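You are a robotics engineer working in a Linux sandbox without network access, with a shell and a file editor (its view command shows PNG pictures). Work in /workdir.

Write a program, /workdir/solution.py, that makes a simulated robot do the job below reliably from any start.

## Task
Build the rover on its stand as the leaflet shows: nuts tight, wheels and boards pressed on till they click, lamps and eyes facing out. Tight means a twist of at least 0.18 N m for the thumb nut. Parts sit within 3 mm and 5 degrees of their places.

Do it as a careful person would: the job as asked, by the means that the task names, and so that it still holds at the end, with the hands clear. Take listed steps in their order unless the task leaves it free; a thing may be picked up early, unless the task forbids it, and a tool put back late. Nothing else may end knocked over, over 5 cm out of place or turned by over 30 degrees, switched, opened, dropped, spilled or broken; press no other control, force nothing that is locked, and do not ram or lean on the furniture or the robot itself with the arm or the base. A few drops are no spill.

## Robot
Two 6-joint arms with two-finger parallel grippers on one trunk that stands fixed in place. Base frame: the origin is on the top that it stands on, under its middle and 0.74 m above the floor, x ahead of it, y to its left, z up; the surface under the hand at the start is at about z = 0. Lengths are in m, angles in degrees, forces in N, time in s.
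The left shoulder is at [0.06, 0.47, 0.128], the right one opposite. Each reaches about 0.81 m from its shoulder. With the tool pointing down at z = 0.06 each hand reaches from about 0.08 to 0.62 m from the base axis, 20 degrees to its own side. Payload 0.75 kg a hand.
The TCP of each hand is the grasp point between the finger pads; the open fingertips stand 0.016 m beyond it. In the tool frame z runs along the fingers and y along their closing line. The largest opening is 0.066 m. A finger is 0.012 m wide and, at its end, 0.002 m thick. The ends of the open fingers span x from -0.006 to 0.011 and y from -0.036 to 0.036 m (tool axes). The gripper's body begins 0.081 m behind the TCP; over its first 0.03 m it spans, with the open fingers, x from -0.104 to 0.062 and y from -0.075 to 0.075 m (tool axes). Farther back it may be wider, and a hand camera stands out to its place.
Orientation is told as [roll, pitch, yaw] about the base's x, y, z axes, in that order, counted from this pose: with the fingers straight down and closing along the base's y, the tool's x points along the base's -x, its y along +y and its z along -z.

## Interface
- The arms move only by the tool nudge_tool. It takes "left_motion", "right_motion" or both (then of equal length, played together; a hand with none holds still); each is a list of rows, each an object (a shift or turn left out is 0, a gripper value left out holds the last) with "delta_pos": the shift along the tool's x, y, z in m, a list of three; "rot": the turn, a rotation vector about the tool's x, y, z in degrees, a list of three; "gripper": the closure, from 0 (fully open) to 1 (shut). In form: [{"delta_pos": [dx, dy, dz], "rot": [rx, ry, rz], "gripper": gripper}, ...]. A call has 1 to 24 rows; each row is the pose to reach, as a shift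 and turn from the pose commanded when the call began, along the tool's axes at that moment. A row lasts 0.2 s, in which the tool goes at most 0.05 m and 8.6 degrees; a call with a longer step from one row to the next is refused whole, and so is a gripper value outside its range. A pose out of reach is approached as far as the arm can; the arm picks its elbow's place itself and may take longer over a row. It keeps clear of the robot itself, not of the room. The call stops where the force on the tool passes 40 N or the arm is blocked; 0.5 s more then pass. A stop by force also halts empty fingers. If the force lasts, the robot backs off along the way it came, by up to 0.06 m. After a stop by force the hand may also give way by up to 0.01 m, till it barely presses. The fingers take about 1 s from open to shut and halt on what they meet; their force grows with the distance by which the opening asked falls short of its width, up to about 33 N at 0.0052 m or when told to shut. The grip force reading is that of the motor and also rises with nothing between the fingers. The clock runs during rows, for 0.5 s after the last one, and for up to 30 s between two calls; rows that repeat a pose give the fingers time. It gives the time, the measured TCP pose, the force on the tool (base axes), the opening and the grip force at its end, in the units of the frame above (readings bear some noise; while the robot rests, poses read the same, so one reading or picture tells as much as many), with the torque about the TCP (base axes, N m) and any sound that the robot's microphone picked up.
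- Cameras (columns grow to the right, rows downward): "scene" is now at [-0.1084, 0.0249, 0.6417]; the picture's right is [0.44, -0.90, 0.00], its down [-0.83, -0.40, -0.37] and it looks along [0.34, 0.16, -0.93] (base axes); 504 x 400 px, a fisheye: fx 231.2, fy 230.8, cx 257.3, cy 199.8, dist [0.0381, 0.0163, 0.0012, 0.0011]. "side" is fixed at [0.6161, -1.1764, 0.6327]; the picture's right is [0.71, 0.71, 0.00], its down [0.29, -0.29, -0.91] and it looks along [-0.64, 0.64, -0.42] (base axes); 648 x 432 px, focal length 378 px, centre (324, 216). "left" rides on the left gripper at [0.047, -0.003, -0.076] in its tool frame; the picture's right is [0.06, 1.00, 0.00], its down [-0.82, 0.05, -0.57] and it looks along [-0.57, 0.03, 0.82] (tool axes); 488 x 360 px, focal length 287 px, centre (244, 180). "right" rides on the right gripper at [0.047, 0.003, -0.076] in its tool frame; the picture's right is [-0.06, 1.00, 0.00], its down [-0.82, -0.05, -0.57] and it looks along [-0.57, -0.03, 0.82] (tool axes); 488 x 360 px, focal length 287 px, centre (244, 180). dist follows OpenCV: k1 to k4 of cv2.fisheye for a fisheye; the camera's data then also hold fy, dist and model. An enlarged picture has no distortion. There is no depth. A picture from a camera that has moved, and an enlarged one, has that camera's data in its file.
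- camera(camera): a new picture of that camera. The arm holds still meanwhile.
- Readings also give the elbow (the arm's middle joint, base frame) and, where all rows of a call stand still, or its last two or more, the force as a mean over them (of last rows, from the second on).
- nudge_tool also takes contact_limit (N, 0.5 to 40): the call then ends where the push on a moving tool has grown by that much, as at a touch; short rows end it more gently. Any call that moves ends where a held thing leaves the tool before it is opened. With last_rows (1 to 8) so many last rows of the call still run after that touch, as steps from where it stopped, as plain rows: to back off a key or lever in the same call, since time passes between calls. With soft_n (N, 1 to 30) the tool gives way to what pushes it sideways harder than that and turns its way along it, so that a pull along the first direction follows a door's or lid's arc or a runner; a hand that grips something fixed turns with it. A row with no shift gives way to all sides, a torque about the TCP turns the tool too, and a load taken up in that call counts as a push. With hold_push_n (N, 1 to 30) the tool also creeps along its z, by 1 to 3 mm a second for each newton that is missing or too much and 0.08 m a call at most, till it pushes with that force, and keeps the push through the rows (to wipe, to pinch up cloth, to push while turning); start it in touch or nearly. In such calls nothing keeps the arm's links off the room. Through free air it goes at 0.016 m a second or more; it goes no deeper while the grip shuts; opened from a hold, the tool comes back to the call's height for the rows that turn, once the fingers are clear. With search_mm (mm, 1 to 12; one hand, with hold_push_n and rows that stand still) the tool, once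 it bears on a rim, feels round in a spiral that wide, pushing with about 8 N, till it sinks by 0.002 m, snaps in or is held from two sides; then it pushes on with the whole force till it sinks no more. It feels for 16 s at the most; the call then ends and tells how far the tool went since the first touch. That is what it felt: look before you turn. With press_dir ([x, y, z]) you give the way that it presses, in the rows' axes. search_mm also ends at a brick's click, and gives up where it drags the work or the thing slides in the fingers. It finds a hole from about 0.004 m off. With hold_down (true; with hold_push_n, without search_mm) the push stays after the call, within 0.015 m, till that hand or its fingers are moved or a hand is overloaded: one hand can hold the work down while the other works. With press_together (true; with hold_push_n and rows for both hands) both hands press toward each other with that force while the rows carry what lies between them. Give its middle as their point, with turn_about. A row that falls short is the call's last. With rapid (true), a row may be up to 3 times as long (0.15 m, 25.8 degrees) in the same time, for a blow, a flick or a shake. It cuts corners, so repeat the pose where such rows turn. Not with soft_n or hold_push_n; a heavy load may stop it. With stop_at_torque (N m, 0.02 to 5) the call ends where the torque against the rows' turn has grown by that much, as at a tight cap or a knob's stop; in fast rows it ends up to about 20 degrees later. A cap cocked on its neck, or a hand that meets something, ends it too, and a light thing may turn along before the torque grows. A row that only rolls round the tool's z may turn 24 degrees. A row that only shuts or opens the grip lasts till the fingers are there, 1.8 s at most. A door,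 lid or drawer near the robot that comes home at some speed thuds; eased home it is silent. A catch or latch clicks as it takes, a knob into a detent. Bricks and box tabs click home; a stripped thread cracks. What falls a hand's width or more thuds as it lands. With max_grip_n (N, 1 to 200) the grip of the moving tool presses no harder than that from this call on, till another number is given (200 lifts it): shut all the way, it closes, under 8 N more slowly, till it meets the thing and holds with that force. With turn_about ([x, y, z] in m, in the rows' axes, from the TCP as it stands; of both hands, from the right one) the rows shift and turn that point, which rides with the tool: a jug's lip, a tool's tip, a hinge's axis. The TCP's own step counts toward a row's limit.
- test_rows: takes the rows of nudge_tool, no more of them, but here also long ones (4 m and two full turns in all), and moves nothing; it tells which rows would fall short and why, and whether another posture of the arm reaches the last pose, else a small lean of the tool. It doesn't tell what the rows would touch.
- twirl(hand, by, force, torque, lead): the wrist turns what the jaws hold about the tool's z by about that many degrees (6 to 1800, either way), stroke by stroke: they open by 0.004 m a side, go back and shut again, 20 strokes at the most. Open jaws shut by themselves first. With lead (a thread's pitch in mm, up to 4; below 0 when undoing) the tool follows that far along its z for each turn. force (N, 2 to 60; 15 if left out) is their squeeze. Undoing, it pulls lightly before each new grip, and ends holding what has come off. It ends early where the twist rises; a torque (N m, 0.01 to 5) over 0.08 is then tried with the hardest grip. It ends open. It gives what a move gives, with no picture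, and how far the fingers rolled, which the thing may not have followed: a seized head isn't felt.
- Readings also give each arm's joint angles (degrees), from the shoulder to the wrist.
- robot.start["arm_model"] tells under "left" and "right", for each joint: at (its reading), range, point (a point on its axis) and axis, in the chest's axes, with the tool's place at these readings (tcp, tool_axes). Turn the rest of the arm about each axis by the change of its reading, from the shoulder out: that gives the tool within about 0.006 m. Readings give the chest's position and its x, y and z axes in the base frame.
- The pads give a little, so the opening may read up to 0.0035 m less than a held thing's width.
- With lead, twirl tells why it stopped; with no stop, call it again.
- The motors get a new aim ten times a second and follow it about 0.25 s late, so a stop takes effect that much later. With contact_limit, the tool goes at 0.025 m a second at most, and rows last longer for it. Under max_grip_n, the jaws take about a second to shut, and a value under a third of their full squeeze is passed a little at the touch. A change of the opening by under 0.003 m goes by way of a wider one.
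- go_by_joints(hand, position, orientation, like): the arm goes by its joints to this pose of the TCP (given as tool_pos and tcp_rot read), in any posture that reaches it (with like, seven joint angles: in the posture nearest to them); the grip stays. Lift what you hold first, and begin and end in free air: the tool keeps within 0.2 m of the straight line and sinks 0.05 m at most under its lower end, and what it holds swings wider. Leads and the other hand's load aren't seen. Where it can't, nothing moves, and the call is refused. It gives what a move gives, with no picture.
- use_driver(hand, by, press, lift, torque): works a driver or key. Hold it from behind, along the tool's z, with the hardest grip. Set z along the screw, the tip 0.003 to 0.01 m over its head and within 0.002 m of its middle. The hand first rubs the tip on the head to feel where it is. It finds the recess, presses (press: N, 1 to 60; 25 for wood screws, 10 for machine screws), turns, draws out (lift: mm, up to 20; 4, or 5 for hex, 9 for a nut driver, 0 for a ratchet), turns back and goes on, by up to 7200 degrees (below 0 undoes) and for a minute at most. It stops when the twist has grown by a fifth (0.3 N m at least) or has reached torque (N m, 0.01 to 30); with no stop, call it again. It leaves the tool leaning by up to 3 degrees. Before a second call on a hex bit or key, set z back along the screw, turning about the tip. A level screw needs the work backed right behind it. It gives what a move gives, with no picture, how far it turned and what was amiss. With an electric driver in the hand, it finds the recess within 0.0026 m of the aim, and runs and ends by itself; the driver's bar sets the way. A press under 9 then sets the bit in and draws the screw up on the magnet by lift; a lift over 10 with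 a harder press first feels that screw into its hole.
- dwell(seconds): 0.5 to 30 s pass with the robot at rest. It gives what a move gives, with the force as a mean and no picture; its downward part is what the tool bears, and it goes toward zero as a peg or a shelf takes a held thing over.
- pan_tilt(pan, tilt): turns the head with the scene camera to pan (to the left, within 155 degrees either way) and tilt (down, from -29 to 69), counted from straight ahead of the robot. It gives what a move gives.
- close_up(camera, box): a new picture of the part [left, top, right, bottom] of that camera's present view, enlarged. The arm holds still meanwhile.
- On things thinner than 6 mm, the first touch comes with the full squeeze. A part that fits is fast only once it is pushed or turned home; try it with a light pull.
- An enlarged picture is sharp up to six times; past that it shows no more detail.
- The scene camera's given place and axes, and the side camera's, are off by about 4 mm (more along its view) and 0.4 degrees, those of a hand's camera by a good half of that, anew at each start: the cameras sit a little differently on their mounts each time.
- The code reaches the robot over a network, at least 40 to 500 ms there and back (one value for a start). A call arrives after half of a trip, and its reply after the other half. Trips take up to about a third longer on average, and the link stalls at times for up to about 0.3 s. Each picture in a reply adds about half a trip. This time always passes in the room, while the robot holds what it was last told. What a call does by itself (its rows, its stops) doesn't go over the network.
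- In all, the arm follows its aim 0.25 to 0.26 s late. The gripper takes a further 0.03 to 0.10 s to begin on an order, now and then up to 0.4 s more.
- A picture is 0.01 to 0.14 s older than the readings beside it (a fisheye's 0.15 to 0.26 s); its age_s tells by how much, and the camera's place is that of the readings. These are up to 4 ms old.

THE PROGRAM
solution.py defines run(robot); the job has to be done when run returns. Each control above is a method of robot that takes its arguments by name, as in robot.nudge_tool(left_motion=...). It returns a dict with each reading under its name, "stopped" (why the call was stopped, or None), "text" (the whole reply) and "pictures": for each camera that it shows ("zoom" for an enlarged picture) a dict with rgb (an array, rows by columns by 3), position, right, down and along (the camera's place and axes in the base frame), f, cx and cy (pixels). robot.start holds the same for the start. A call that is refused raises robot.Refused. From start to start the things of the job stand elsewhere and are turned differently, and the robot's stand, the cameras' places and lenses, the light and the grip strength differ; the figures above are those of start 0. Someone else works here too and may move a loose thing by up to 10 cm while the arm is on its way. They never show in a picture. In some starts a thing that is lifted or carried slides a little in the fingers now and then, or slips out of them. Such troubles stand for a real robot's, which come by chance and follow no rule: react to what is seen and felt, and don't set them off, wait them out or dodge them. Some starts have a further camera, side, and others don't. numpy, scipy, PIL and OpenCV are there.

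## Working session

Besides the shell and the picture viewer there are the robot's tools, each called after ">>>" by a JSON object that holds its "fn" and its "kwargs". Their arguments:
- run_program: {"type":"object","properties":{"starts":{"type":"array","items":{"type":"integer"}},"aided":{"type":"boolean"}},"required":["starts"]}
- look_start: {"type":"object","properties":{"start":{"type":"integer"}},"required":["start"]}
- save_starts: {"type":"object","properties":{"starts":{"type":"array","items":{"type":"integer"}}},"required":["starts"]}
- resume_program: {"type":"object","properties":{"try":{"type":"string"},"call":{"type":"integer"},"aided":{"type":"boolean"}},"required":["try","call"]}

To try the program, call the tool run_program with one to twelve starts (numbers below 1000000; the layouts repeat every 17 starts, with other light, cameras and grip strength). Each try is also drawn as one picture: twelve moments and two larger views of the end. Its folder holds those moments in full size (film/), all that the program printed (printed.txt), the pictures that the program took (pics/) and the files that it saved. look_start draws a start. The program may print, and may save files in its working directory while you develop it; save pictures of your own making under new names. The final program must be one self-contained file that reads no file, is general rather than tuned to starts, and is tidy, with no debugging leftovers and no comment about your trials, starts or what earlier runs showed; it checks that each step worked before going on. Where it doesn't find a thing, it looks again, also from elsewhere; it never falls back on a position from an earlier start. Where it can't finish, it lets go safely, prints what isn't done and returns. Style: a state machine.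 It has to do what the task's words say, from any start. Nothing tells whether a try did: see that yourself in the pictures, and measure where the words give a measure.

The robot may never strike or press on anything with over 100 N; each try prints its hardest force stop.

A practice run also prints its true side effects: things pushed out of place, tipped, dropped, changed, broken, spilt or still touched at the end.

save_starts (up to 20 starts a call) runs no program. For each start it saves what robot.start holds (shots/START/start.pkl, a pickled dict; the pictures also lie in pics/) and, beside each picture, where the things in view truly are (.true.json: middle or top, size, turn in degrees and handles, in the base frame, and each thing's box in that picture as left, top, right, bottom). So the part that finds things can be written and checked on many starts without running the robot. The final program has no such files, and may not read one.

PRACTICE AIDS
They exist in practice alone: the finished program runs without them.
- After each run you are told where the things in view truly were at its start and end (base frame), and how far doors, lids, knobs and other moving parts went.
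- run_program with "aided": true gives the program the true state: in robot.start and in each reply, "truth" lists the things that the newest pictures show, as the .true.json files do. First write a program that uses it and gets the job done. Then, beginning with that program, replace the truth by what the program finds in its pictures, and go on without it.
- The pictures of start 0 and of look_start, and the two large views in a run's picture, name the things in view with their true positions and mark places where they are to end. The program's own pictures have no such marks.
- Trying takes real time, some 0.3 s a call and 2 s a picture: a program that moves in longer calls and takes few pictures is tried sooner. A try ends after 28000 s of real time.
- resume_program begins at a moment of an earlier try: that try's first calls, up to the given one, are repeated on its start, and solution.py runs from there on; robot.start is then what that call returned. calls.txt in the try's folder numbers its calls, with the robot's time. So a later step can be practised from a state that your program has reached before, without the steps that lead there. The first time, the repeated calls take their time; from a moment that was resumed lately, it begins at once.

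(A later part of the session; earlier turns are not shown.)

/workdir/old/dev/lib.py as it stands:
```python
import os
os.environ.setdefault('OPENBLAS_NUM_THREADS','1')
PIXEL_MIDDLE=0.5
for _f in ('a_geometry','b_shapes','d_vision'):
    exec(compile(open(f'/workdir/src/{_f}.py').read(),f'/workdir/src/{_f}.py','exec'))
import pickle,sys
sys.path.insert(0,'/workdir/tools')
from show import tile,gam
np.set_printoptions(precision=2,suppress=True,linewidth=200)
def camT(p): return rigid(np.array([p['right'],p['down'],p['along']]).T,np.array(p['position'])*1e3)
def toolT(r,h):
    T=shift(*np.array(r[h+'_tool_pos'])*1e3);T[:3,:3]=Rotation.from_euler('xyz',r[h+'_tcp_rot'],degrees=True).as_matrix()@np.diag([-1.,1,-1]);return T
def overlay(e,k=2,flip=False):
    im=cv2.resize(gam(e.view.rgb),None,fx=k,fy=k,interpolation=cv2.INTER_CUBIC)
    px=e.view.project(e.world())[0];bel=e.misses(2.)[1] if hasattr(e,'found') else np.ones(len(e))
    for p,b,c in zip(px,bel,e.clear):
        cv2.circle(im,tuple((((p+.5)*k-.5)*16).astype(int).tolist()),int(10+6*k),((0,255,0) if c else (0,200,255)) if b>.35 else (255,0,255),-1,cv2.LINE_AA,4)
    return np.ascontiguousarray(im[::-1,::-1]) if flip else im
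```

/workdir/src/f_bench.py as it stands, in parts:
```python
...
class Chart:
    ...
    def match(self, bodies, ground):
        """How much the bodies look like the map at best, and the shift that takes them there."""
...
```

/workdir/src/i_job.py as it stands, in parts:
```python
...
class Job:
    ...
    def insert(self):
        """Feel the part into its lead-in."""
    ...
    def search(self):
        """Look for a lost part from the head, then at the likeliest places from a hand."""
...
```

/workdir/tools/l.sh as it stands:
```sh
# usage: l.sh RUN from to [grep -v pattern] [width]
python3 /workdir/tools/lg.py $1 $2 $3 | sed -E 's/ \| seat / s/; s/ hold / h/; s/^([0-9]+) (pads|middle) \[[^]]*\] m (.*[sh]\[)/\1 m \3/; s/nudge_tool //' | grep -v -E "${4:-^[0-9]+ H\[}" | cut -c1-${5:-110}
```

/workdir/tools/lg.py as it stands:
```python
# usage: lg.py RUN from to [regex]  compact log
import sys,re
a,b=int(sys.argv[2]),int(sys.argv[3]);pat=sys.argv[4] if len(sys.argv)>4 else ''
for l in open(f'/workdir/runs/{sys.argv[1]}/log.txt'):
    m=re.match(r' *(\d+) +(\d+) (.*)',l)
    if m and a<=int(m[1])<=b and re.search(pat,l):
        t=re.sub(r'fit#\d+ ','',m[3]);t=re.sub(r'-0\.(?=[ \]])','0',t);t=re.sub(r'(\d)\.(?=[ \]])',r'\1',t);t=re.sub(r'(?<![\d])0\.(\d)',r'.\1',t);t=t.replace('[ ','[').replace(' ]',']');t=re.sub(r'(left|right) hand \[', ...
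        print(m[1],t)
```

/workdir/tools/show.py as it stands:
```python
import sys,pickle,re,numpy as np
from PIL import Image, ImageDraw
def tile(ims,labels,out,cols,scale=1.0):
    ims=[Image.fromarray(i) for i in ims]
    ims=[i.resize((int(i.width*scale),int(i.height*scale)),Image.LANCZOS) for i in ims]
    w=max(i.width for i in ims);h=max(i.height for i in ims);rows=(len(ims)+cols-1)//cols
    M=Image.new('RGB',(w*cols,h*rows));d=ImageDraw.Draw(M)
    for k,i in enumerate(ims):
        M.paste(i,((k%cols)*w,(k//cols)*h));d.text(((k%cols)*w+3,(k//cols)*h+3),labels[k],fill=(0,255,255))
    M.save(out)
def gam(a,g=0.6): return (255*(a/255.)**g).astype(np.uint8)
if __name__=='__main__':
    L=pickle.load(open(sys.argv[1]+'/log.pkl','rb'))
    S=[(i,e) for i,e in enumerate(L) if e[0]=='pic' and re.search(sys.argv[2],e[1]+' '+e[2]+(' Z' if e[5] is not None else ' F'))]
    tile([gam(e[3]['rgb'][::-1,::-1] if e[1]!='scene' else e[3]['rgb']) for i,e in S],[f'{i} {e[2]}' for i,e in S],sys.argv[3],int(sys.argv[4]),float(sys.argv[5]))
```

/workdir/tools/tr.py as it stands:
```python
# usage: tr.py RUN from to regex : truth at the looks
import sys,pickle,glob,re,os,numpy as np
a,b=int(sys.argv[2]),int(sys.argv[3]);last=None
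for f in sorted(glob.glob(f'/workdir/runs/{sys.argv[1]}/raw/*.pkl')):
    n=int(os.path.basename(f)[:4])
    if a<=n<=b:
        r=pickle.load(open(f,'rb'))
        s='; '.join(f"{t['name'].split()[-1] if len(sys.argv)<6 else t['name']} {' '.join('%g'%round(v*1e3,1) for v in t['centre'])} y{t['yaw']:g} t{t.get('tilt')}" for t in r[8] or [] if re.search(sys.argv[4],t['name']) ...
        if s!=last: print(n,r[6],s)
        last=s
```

View /workdir/tmp/a.png

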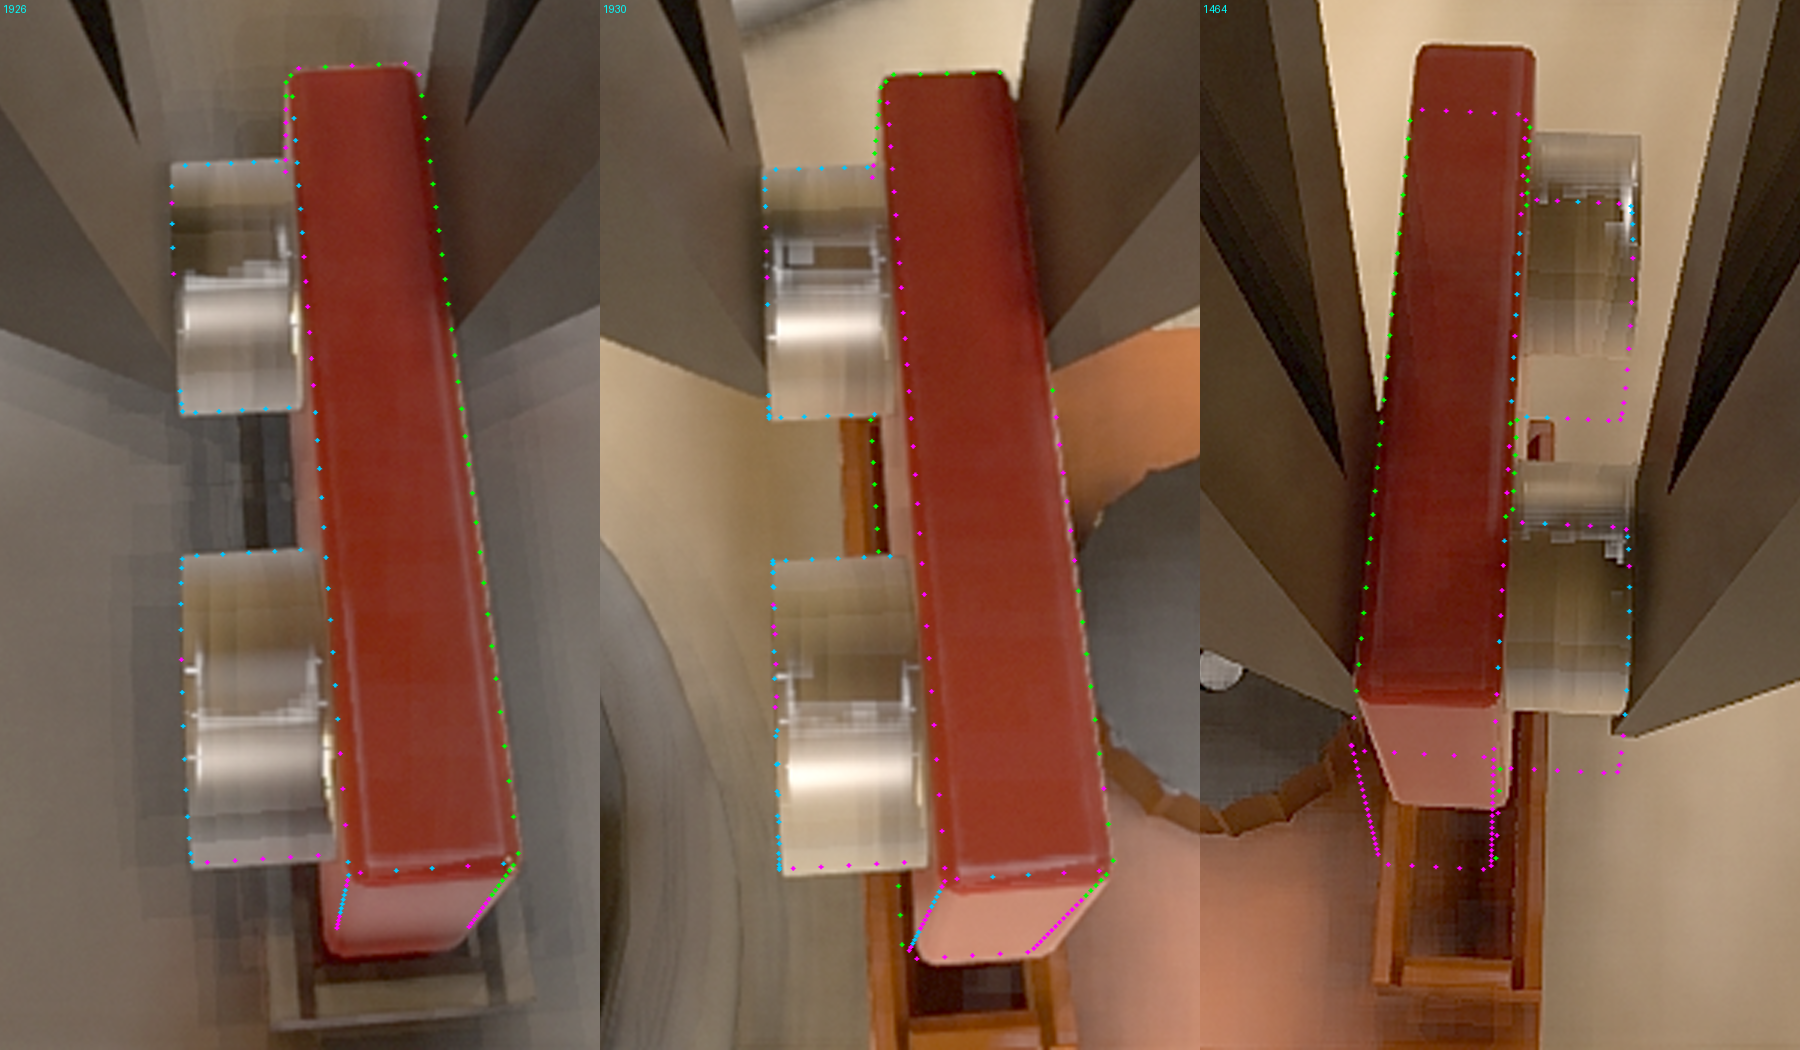

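```bash
cd /workdir && cat > tools/ins.py <<'E'
# usage: ins.py RUNGLOB [all]: per placement, the looks after pushes (lateral miss/short), W = wiggle, S = snap
import sys,re,glob,numpy as np
for f in sorted(glob.glob(f'/workdir/runs/{sys.argv[1]}/log.txt')):
    cur=None;out=[];lastn=None
    for l in open(f):
        m=re.match(r' *(\d+) +\d+ == (\w+) (.*)',l)
        if m:
            if m[2]=='insert' and cur is None: cur=[m[1],m[3].strip()+':']
            elif cur and m[2] in('release','retreat','screw'):
                if len(sys.argv)>2 or len(cur)>7 or m[2]=='retreat': out.append(' '.join(cur)+(' FAIL' if m[2]=='retreat' else ''))
                cur=None
            elif cur: cur.append('|')
        elif cur:
            if 'wiggle' in l: cur.append('W')
            if 'snap' in l: cur.append('S')
            if 'pop' in l: cur.append('P')
            m=re.search(r'seat \[([^]]*)\]',l)
            if m and l.split()[0]!=lastn:
                lastn=l.split()[0];v=np.array(m[1].split(),float);w='wheel' in cur[1]
                cur.append('%.1f/%.1f'%((np.hypot(v[0],v[2]),-v[1]) if w else (np.hypot(*v[:2]),v[2])))
    print(f.split('/')[-2]);print('\n'.join('  '+o for o in out))
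E
python3 tools/ins.py '022*' | sed 's/ 0\./ ./g; s/\/0\./\/./g' | cut -c1-200; python3 tools/tr.py 022_start3 1200 1345 'computer'
```

```text
022_start1
  271 left motor: .2/18.6 .3/9.4 | .8/1.3 W 1.2/.8
  340 left wheel: 2.1/11.3 1.1/6.6 W 3.3/6.8 .5/12.1 1.0/4.1 | S .7/-0.0
  460 rear spacer: .9/50.4 1.3/46.9 W .9/42.0 | .4/-0.6
  565 deck: .6/16.9 .9/9.8 | 1.1/5.0 W 1.1/5.0 W 1.3/5.0 FAIL
  1170 blue board: .5/9.8 .7/5.3 W 1.3/5.7 .5/10.6 P 1.1/5.2 W 1.5/5.5 .5/7.9 .6/5.3 W FAIL
  1214 blue board: 1.2/8.2 FAIL
  1267 blue board: 1.0/9.6 1.0/5.2 W 1.3/5.5 .1/10.1 1.3/5.3 W .5/5.7 1.3/9.0 1.2/5.2 W .6/5.5 .1/8.3 1.4/5.2 W .6/5.6 .1/9.8 .6/5.3 W .9/5.4 FAIL
  1371 blue board: .8/9.0 FAIL
  1424 blue board: FAIL
022_start16
  309 right motor: 1.6/18.7 1.4/15.0 W 2.7/15.3 .5/19.1 .5/10.8 | .3/1.0
  350 left motor: .8/19.8 .6/10.6 | 1.2/2.3 W 1.3/2.5 W 1.3/2.5 FAIL
  416 left motor: 1.1/19.5 .4/9.8 | .9/1.6 W 1.1/1.6 W 1.3/1.5
022_start2
  241 right motor: 1.8/16.9 2.2/14.8 W 1.3/9.8 | .8/-0.1
  314 right wheel: .3/12.2 2.0/7.6 W 3.5/7.6 .5/10.9 .9/6.5 W .5/1.7 | .2/.9 S W .1/-0.2
  365 left wheel: 2.8/11.2 .5/3.9 | 1.0/.7 S W 3.1/-0.7
  586 rear nut: 1.1/16.1 1.8/11.0 W 2.3/11.3 .7/14.5 .4/7.2
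  1089 computer: 1.1/11.6 .8/4.4 S W .8/1.1 |
  1464 range finder: 1.9/12.5 2.3/7.7 W 1.4/1.4 | 1.9/.9
022_start3
  36 chassis: 1.4/7.7 .6/5.6 W .6/3.0 | .7/-2.3
  398 right wheel: .8/11.3 1.3/5.0 W .3/4.6 | .9/.6 S W .2/-0.0
  1478 left light bar: .6/8.6 FAIL
  1496 left light bar: .4/9.5 1.1/.3 | FAIL
  1677 right light bar: .4/9.5 1.4/4.6 W 1.7/4.9 1.5/9.3 1.0/.7 | 1.1/.8
  1736 range finder: .8/10.9 .6/6.5 W .3/6.4 .4/11.8 .9/.4 | .9/-0.4
022_start4
  184 right motor: .5/20.0 .2/10.3 | .3/2.1 W .6/.6
  253 right wheel: .8/11.7 1.4/6.9 W .5/2.7 | .5/.9 S W .4/-0.3
  292 left wheel: .8/12.5 .9/6.9 W 2.1/6.9 2.0/10.9 3.2/7.1 W 3.7/7.2 .2/10.4 1.1/6.3 W 1.1/2.4 | .6/1.4 W 1.1/.1 1.5/.1 S W 1.0/-0.4
022_start5
  255 right wheel: 1.1/12.2 1.3/3.1 | .9/.3 S W .8/-0.6
  292 left wheel: 1.6/12.5 1.2/7.8 W .5/1.1 | S .3/-0.4
1326 approach module 225 -233 12 y-96 t0
```

```bash
cd /workdir && cat > tools/shares.py <<'E'
# usage: shares.py RUNGLOB: range of first part-fit shares per part and state
import sys,re,glob,collections,numpy as np
D=collections.defaultdict(lambda:collections.defaultdict(list))
for f in sorted(glob.glob(f'/workdir/runs/{sys.argv[1]}/log.txt')):
    last=None
    for l in open(f):
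        m=re.match(r' *(\d+) +\d+ == (\w+) (.*?)( [lr] yaw.*)? *$',l)
        if m: st,p=m[2],re.sub('left |right |front |rear ','',m[3]);seen=False
        m=re.search(r'fit#\d+ (middle|pads|\w+ hand) .* m (\S+)/',l)
        if m and 'hand' in m[1]: D[p]['H'].append(float(m[2]))
        elif m and not seen: D[p][st].append(float(m[2]));seen=True
for p,d in D.items(): print(p,*['%s %.2f,%.2f,%.2f'%(s[:4],*np.sort(d[s]+d[s][-1:])[:2],np.median(d[s])) for s in('approach','bring','inspect','H') if d[s]],sep=' | ')
E
python3 tools/shares.py '022*' | sed 's/0\././g'
```

```text
chassis | appr .78,.78,.82 | brin .83,.83,.87 | insp .82,.86,.88 | H .61,.66,.85
motor | appr .89,.91,.93 | brin .62,.70,.75 | insp .87,.88,.94 | H .63,.64,.78
wheel | appr .86,.86,.93 | brin .93,.93,.94 | insp .68,.89,.91 | H .61,.61,.83
spacer | appr .56,.80,.86 | brin .72,.77,.86 | insp .75,.76,.92 | H .58,.59,.80
battery | appr .00,.70,.75 | brin .93,.93,.94 | insp .80,.85,.86 | H .67,.74,.87
deck | appr .95,.95,.98 | brin .89,.90,.90 | insp .79,.79,.82 | H .59,.76,.93
nut | appr .46,.47,.59 | brin .46,.50,.75 | insp .22,.22,.59 | H .43,.51,.74
computer | appr .01,.01,.92 | brin .73,.78,.88 | insp .89,.90,.95 | H .17,.32,.82
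green board | appr .79,.84,.84 | brin .72,.72,.72 | insp .72,.78,.80 | H .67,.72,.83
purple board | appr .86,.91,.92 | brin .68,.68,.71 | insp .85,.86,.89 | H .74,.76,.80
blue board | appr .98,.98,.99 | brin .75,.77,.86 | insp .86,.89,.98 | H .49,.49,.81
light bar | appr .29,.42,.92 | brin .57,.61,.94 | insp .67,.76,.85 | H .43,.46,.83
range finder | appr .67,.70,.79 | brin .56,.56,.66 | insp .51,.58,.63 | H .63,.63,.77
```

```bash
cd /workdir && sh tools/l.sh 022_start4 455 467 'xxx' 330; grep -h 'refind' runs/022_start3/log.txt | head -3; python3 tools/tr.py 022_start3 1478 1510 'deck$|chassis|stand|computer|bar'; grep -h -E 'move . to' runs/022_start4/log.txt | awk '$1>=450 && $1<=466'; python3 - <<'E'
from PIL import Image
import sys,numpy as np;sys.path.insert(0,'/workdir/tools')
from show import tile
import glob
f=sorted(glob.glob('/workdir/runs/022_start4/film/*'))[-1];print(f)
tile([np.array(Image.open('/workdir/start0/pics/000_side.png').convert('RGB')),np.array(Image.open(f).convert('RGB'))],['side','end4'],'/workdir/tmp/a.png',2,1)
E
```

```text
455 H[-.4 -.1 .6 .2 .3 0] m .70/442 
455 m .70/143 s[-.2 -.1 -.1 .1 0 .3] h[.2 .1 1.5 -.2 .5 0]
455 m .68/143 s[-.3 .1 .7 -.3 -.3 .3] h[-.2 .1 2.2 -.3 0 0]
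455 == release front spacer 
457 grip 22.9 -> 22.6 .0 went [-.1 .3 .3 .1 .1 0]
458 mv z71 [.2 -.8 -1.9 .1 0 0] F [2 -4 -5]
458 == inspect front spacer 
459 mv z89 [-.2 .1 -.8 0 .2 .2] F [0 -4 -6]
461 H[.3 .7 0 -.1 0 -.3] m .77/927 
461 m .98/173 s[-.2 -.1 0 0 0 -.1]
461 == choose right wheel 
463 == approach battery l yaw -85>-59 tilt 0 w 57.4 lower
464 >> left hand out of reach, approached as far as the arm can: row 7 (row 7: the arm would meet the robot's body; short by .028 m and 5.0 degrees)
464 mv z61 [263.3 6.8 41 1 2.2 46] F [1 -13 0]
466 H[2.1 -1.3 -.8 -.1 -.2 -.1] m .84/54 
466 middle [0 0 0 0 0 0] m .00/0 
466 middle [0 0 0 0 0 0] m .00/0 
466 !! trouble PartLost it is not where it was
466 == retreat battery 
467 !! refused go_by_joints it found no way there; nothing moved
467 !! trouble Trouble go_by_joints was refused: it found no way there; nothing moved
467 == retreat battery 
 648    491 refind frame tray [195.8 281.9 0. ] -1.7 True
1336   1194 refind electronics tray [ 144.2 -207.9 -0. ] -3.4 True
1493   1386 refind stand [158.7 -44.8 0. ] -7.3 True
1478 bring stand 153 -47 20 y-97 t0; chassis 155 -48 49 y-97 t0; deck 145 -46 73 y-97 t0; bar 157 -24 106 y83 t1; bar 14 -316 13 y177 t0; module 152 -47 80 y-97 t0
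1481 insert stand 153 -47 20 y-97 t0; chassis 155 -48 49 y-97 t0; deck 145 -46 73 y-97 t0; bar 156 -24 89 y83 t1; bar 14 -316 13 y177 t0; module 152 -47 80 y-97 t0
1484 insert stand 153 -47 20 y-97 t0; chassis 155 -47 49 y-97 t2; deck 145 -45 74 y-97 t2; bar 157 -21 85 y83 t1; bar 14 -316 13 y177 t0; module 152 -45 81 y-97 t2
1496 bring stand 153 -47 20 y-97 t0; chassis 155 -47 49 y-97 t0; deck 145 -46 73 y-97 t0; bar 157 -21 105 y83 t1; bar 14 -316 13 y177 t0; module 152 -47 80 y-97 t0
1499 insert stand 153 -47 20 y-97 t0; chassis 155 -47 49 y-97 t0; deck 145 -46 73 y-97 t0; bar 157 -23 90 y83 t1; bar 14 -316 13 y177 t0; module 152 -47 80 y-97 t0
1503 insert stand 153 -47 20 y-97 t0; chassis 155 -47 49 y-97 t0; deck 145 -46 73 y-97 t0; bar 155 -22 80 y82 t1; bar 14 -316 13 y177 t0; module 152 -47 80 y-97 t0
1506 lower stand 153 -47 20 y-97 t0; chassis 155 -47 49 y-97 t1; deck 145 -45 74 y-97 t1; bar 156 -21 80 y83 t0; bar 14 -316 13 y177 t0; module 152 -46 81 y-97 t1
 450    406 move l to [102. -65. 89.] miss [ 0.1 -0.5 0.8 0.1 -0.2 -0.1] F [ 0. -2. 4.]
 453    410 move l to [102. -65. 43.] miss [ 0.3 -0.1 2.3 -0.1 0.1 0.3] F [-1. 9. 4.]
 458    416 move l to [102. -66. 71.] miss [ 0.2 -0.8 -1.9 0.1 -0. -0. ] F [ 2. -4. -5.]
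 459    418 move l to [102. -65. 89.] miss [-0.2 0.1 -0.8 -0. 0.2 0.2] F [ 0. -4. -6.]
 464    421 move l to [ 17. 298. 61.] miss [263.3 6.8 41. 1. 2.2 46. ] F [ 1. -13. -0.]
/workdir/runs/022_start4/film/11_425s.png
```

View /workdir/tmp/a.png

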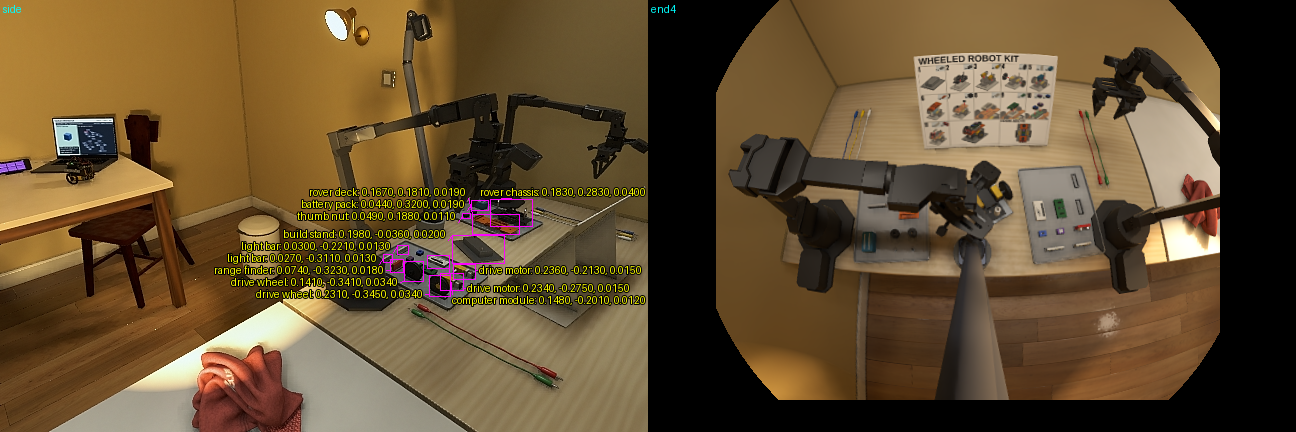

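```bash
cd /workdir && for s in 1 3 16; do grep -E '== approach' runs/022_start$s/log.txt | sed -E 's/ +[0-9]+ == approach//; s/ (lower|press|screw)$//' | tr '\n' ';' | sed 's/  */ /g; s/ tilt 0//g; s/ yaw//g'; echo; awk '{print $4}' runs/022_start$s/calls.txt | sort | uniq -c | tr '\n' ' '; echo; done; sh tools/l.sh 022_start1 50 232 'H\[|mv' 100 | head -20; cat dev/dry.py
```

```text
 26 chassis l -9>3 w 41; 224 right motor r 9>3 w 18.8; 257 left motor r 9>3 w 18.8; 292 right wheel r -81>-86 w 59.6; 326 left wheel r -81>-87 w 59.6; 446 rear spacer l -9>4 tilt 23 w 15.9; 487 front spacer l -9>4 w 15.9; 520 battery l -99>-86 tilt 8 w 57.4; 553 deck l -9>4 w 59.8; 603 deck l -9>3 w 59.8; 631 rear nut l -9>3 w 25.2; 839 front nut l -9>3 w 25.2;1048 computer r -81>-87 tilt 15 w 59.6;1079 green board r 9>3 w 29.6;1108 purple board r 9>3 w 21.7;1136 computer r 3>3 w 29.6 squeeze;1157 blue board r 9>3 w 21.7;1253 blue board r 8>3 w 21.7;1358 blue board r 8>3 w 21.7;1410 blue board r 8>3 w 21.7;
    257 camera     184 close_up       9 go_by_joints     701 nudge_tool       1 pan_tilt     303 test_rows 
 26 chassis l -1>-7 w 41; 321 right motor r -3>-7 w 18.8; 354 left motor r -3>-7 w 18.8; 385 right wheel r 87>83 w 59.6; 427 left wheel r 87>83 tilt 8 w 59.6; 530 rear spacer l -1>38 tilt 23 w 15.9; 566 front spacer l -1>-7 w 15.9; 598 battery l -91>83 w 57.4; 629 deck l -1>-7 w 59.8; 655 deck l -1>-7 w 59.8; 683 rear nut l -2>-7 w 25.2; 909 front nut l -2>-7 w 25.2;1323 computer r -3>-0 tilt 15 w 29.6 [230. 60. -0.];1343 computer r -7>-8 w 29.6;1374 green board r -3>-7 w 29.6;1402 purple board r -3>-7 w 21.7;1431 blue board r -3>-7 w 21.7;1462 left light bar r 177>82 w 51.6;1520 left light bar r 82>82 w 51.6;1555 left light bar r 83>83 w 51.6;1631 right light bar r -93>-0 w 6.3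 [ 110. -240. 4.];1664 right light bar r 90>83 w 51.6;1723 range finder r 87>83 tilt 23 w 15;
    235 camera     165 close_up       8 go_by_joints     708 nudge_tool       1 pan_tilt     649 test_rows 
 26 chassis l 9>-12 w 41; 296 right motor r -8>-12 w 18.8; 337 left motor r -8>-12 w 18.8; 401 left motor r -7>-12 w 18.8; 442 right wheel r 82>78 w 59.6; 475 left wheel r 82>78 w 59.6; 550 rear spacer l 9>-12 tilt 15 w 15.9; 582 front spacer l 9>-12 w 15.9; 613 battery l -81>78 w 57.4; 646 deck l 9>-12 w 59.8; 673 rear nut l 9>-12 w 25.2; 723 rear nut l -7>-12 w 25.2; 913 front nut l 9>-12 w 25.2;1348 computer r 82>90 w 59.6 [ 110. -120. -0.];1368 computer r -10>-13 w 29.6;1395 green board r -8>-12 w 29.6;1423 purple board r -8>-12 w 21.7;1450 blue board r -8>-12 w 21.7;1480 left light bar r 172>77 w 51.6;1514 right light bar r -8>77 tilt 23 w 51.6;1541 right light bar r -7>77 tilt 23 w 51.6;1565 right light bar r 172>77 w 51.6;1590 right light bar r -7>77 tilt 23 w 51.6;1676 right light bar r 82>-97 w 6.3 [ 7. -302. 4.];1711 right light bar r -8>77 tilt 23 w 51.6;1755 right light bar r -8>-0 tilt 8 w 51.6 [ 110. -240. 4.];1841 right light bar r 82>-97 w 6.3 [ 7. -302. 4.];1876 right light bar r -8>77 tilt 23 w 51.6;1917 range finder r 83>77 w 15;1964 range finder r 77>78 tilt 15 w 15;
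    286 camera     220 close_up      14 go_by_joints     710 nudge_tool       1 pan_tilt     765 test_rows 
214 == acquaint right motor 
216 == choose right motor 
218 == acquaint right motor 
222 == choose right motor 
224 == approach right motor r yaw 9>3 tilt 0 w 18.8 lower
227 middle [0 0 0 0 0 0] m .89/241 
227 == take right motor 
229 middle [.1 -.1 0 0 0 -.1] m .92/123 
232 grip 0 -> 17.8 28.9 went [-.5 .6 .1 -.1 0 -.1]
# plan every step offline on logged surveys
from lib import *
class Replay:
    Refused=KeyError
    def __init__(s,L): s.L=L;s.start=L[0][2];s.i=2
    def camera(s,**k): s.i+=1;return s.L[s.i-1][2]
    close_up=camera
    def test_rows(s,**k): return {'text':'every'}
def job(st):
    L=pickle.load(open(f'/workdir/runs/008_start{st}/log.pkl','rb'));J=Job(Replay(L));assert J.bench.survey();return J
def solve(J,step):
    o='';part=J.bench.named[step.part]
    for _ in range(4):
        p=Planner(J.bench,step).plan()
        if not p: o+='NONE';break
        part.local=part.local@p.like;a=part.pose@p.hold;part.parent=J.bench.named[p.step.base];part.local=p.step.seat;b=part.pose@p.hold
        o+=f'{p.arm.side[0]}{heading(a):.0f}/{lean(a):.0f}>{heading(b):.0f}/{lean(b):.0f}'.replace('/0','')+('' if p.width==step.grips[0].width else '*')
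        if p.step is step: break
        o+='@%.0f,%.0f;'%tuple(part.pose[:2,3])
    part.parent=J.bench.named[step.base];part.local=step.seat
    return o
if __name__=='__main__':
  for st in map(int,sys.argv[1:]):
    J=job(st);t=time.time();o=[''.join(w[:3] for w in s.part.split())+':'+solve(J,s) for s in LEAFLET]
    print(st,'%.0fs'%(time.time()-t),' '.join(o),flush=True)
```

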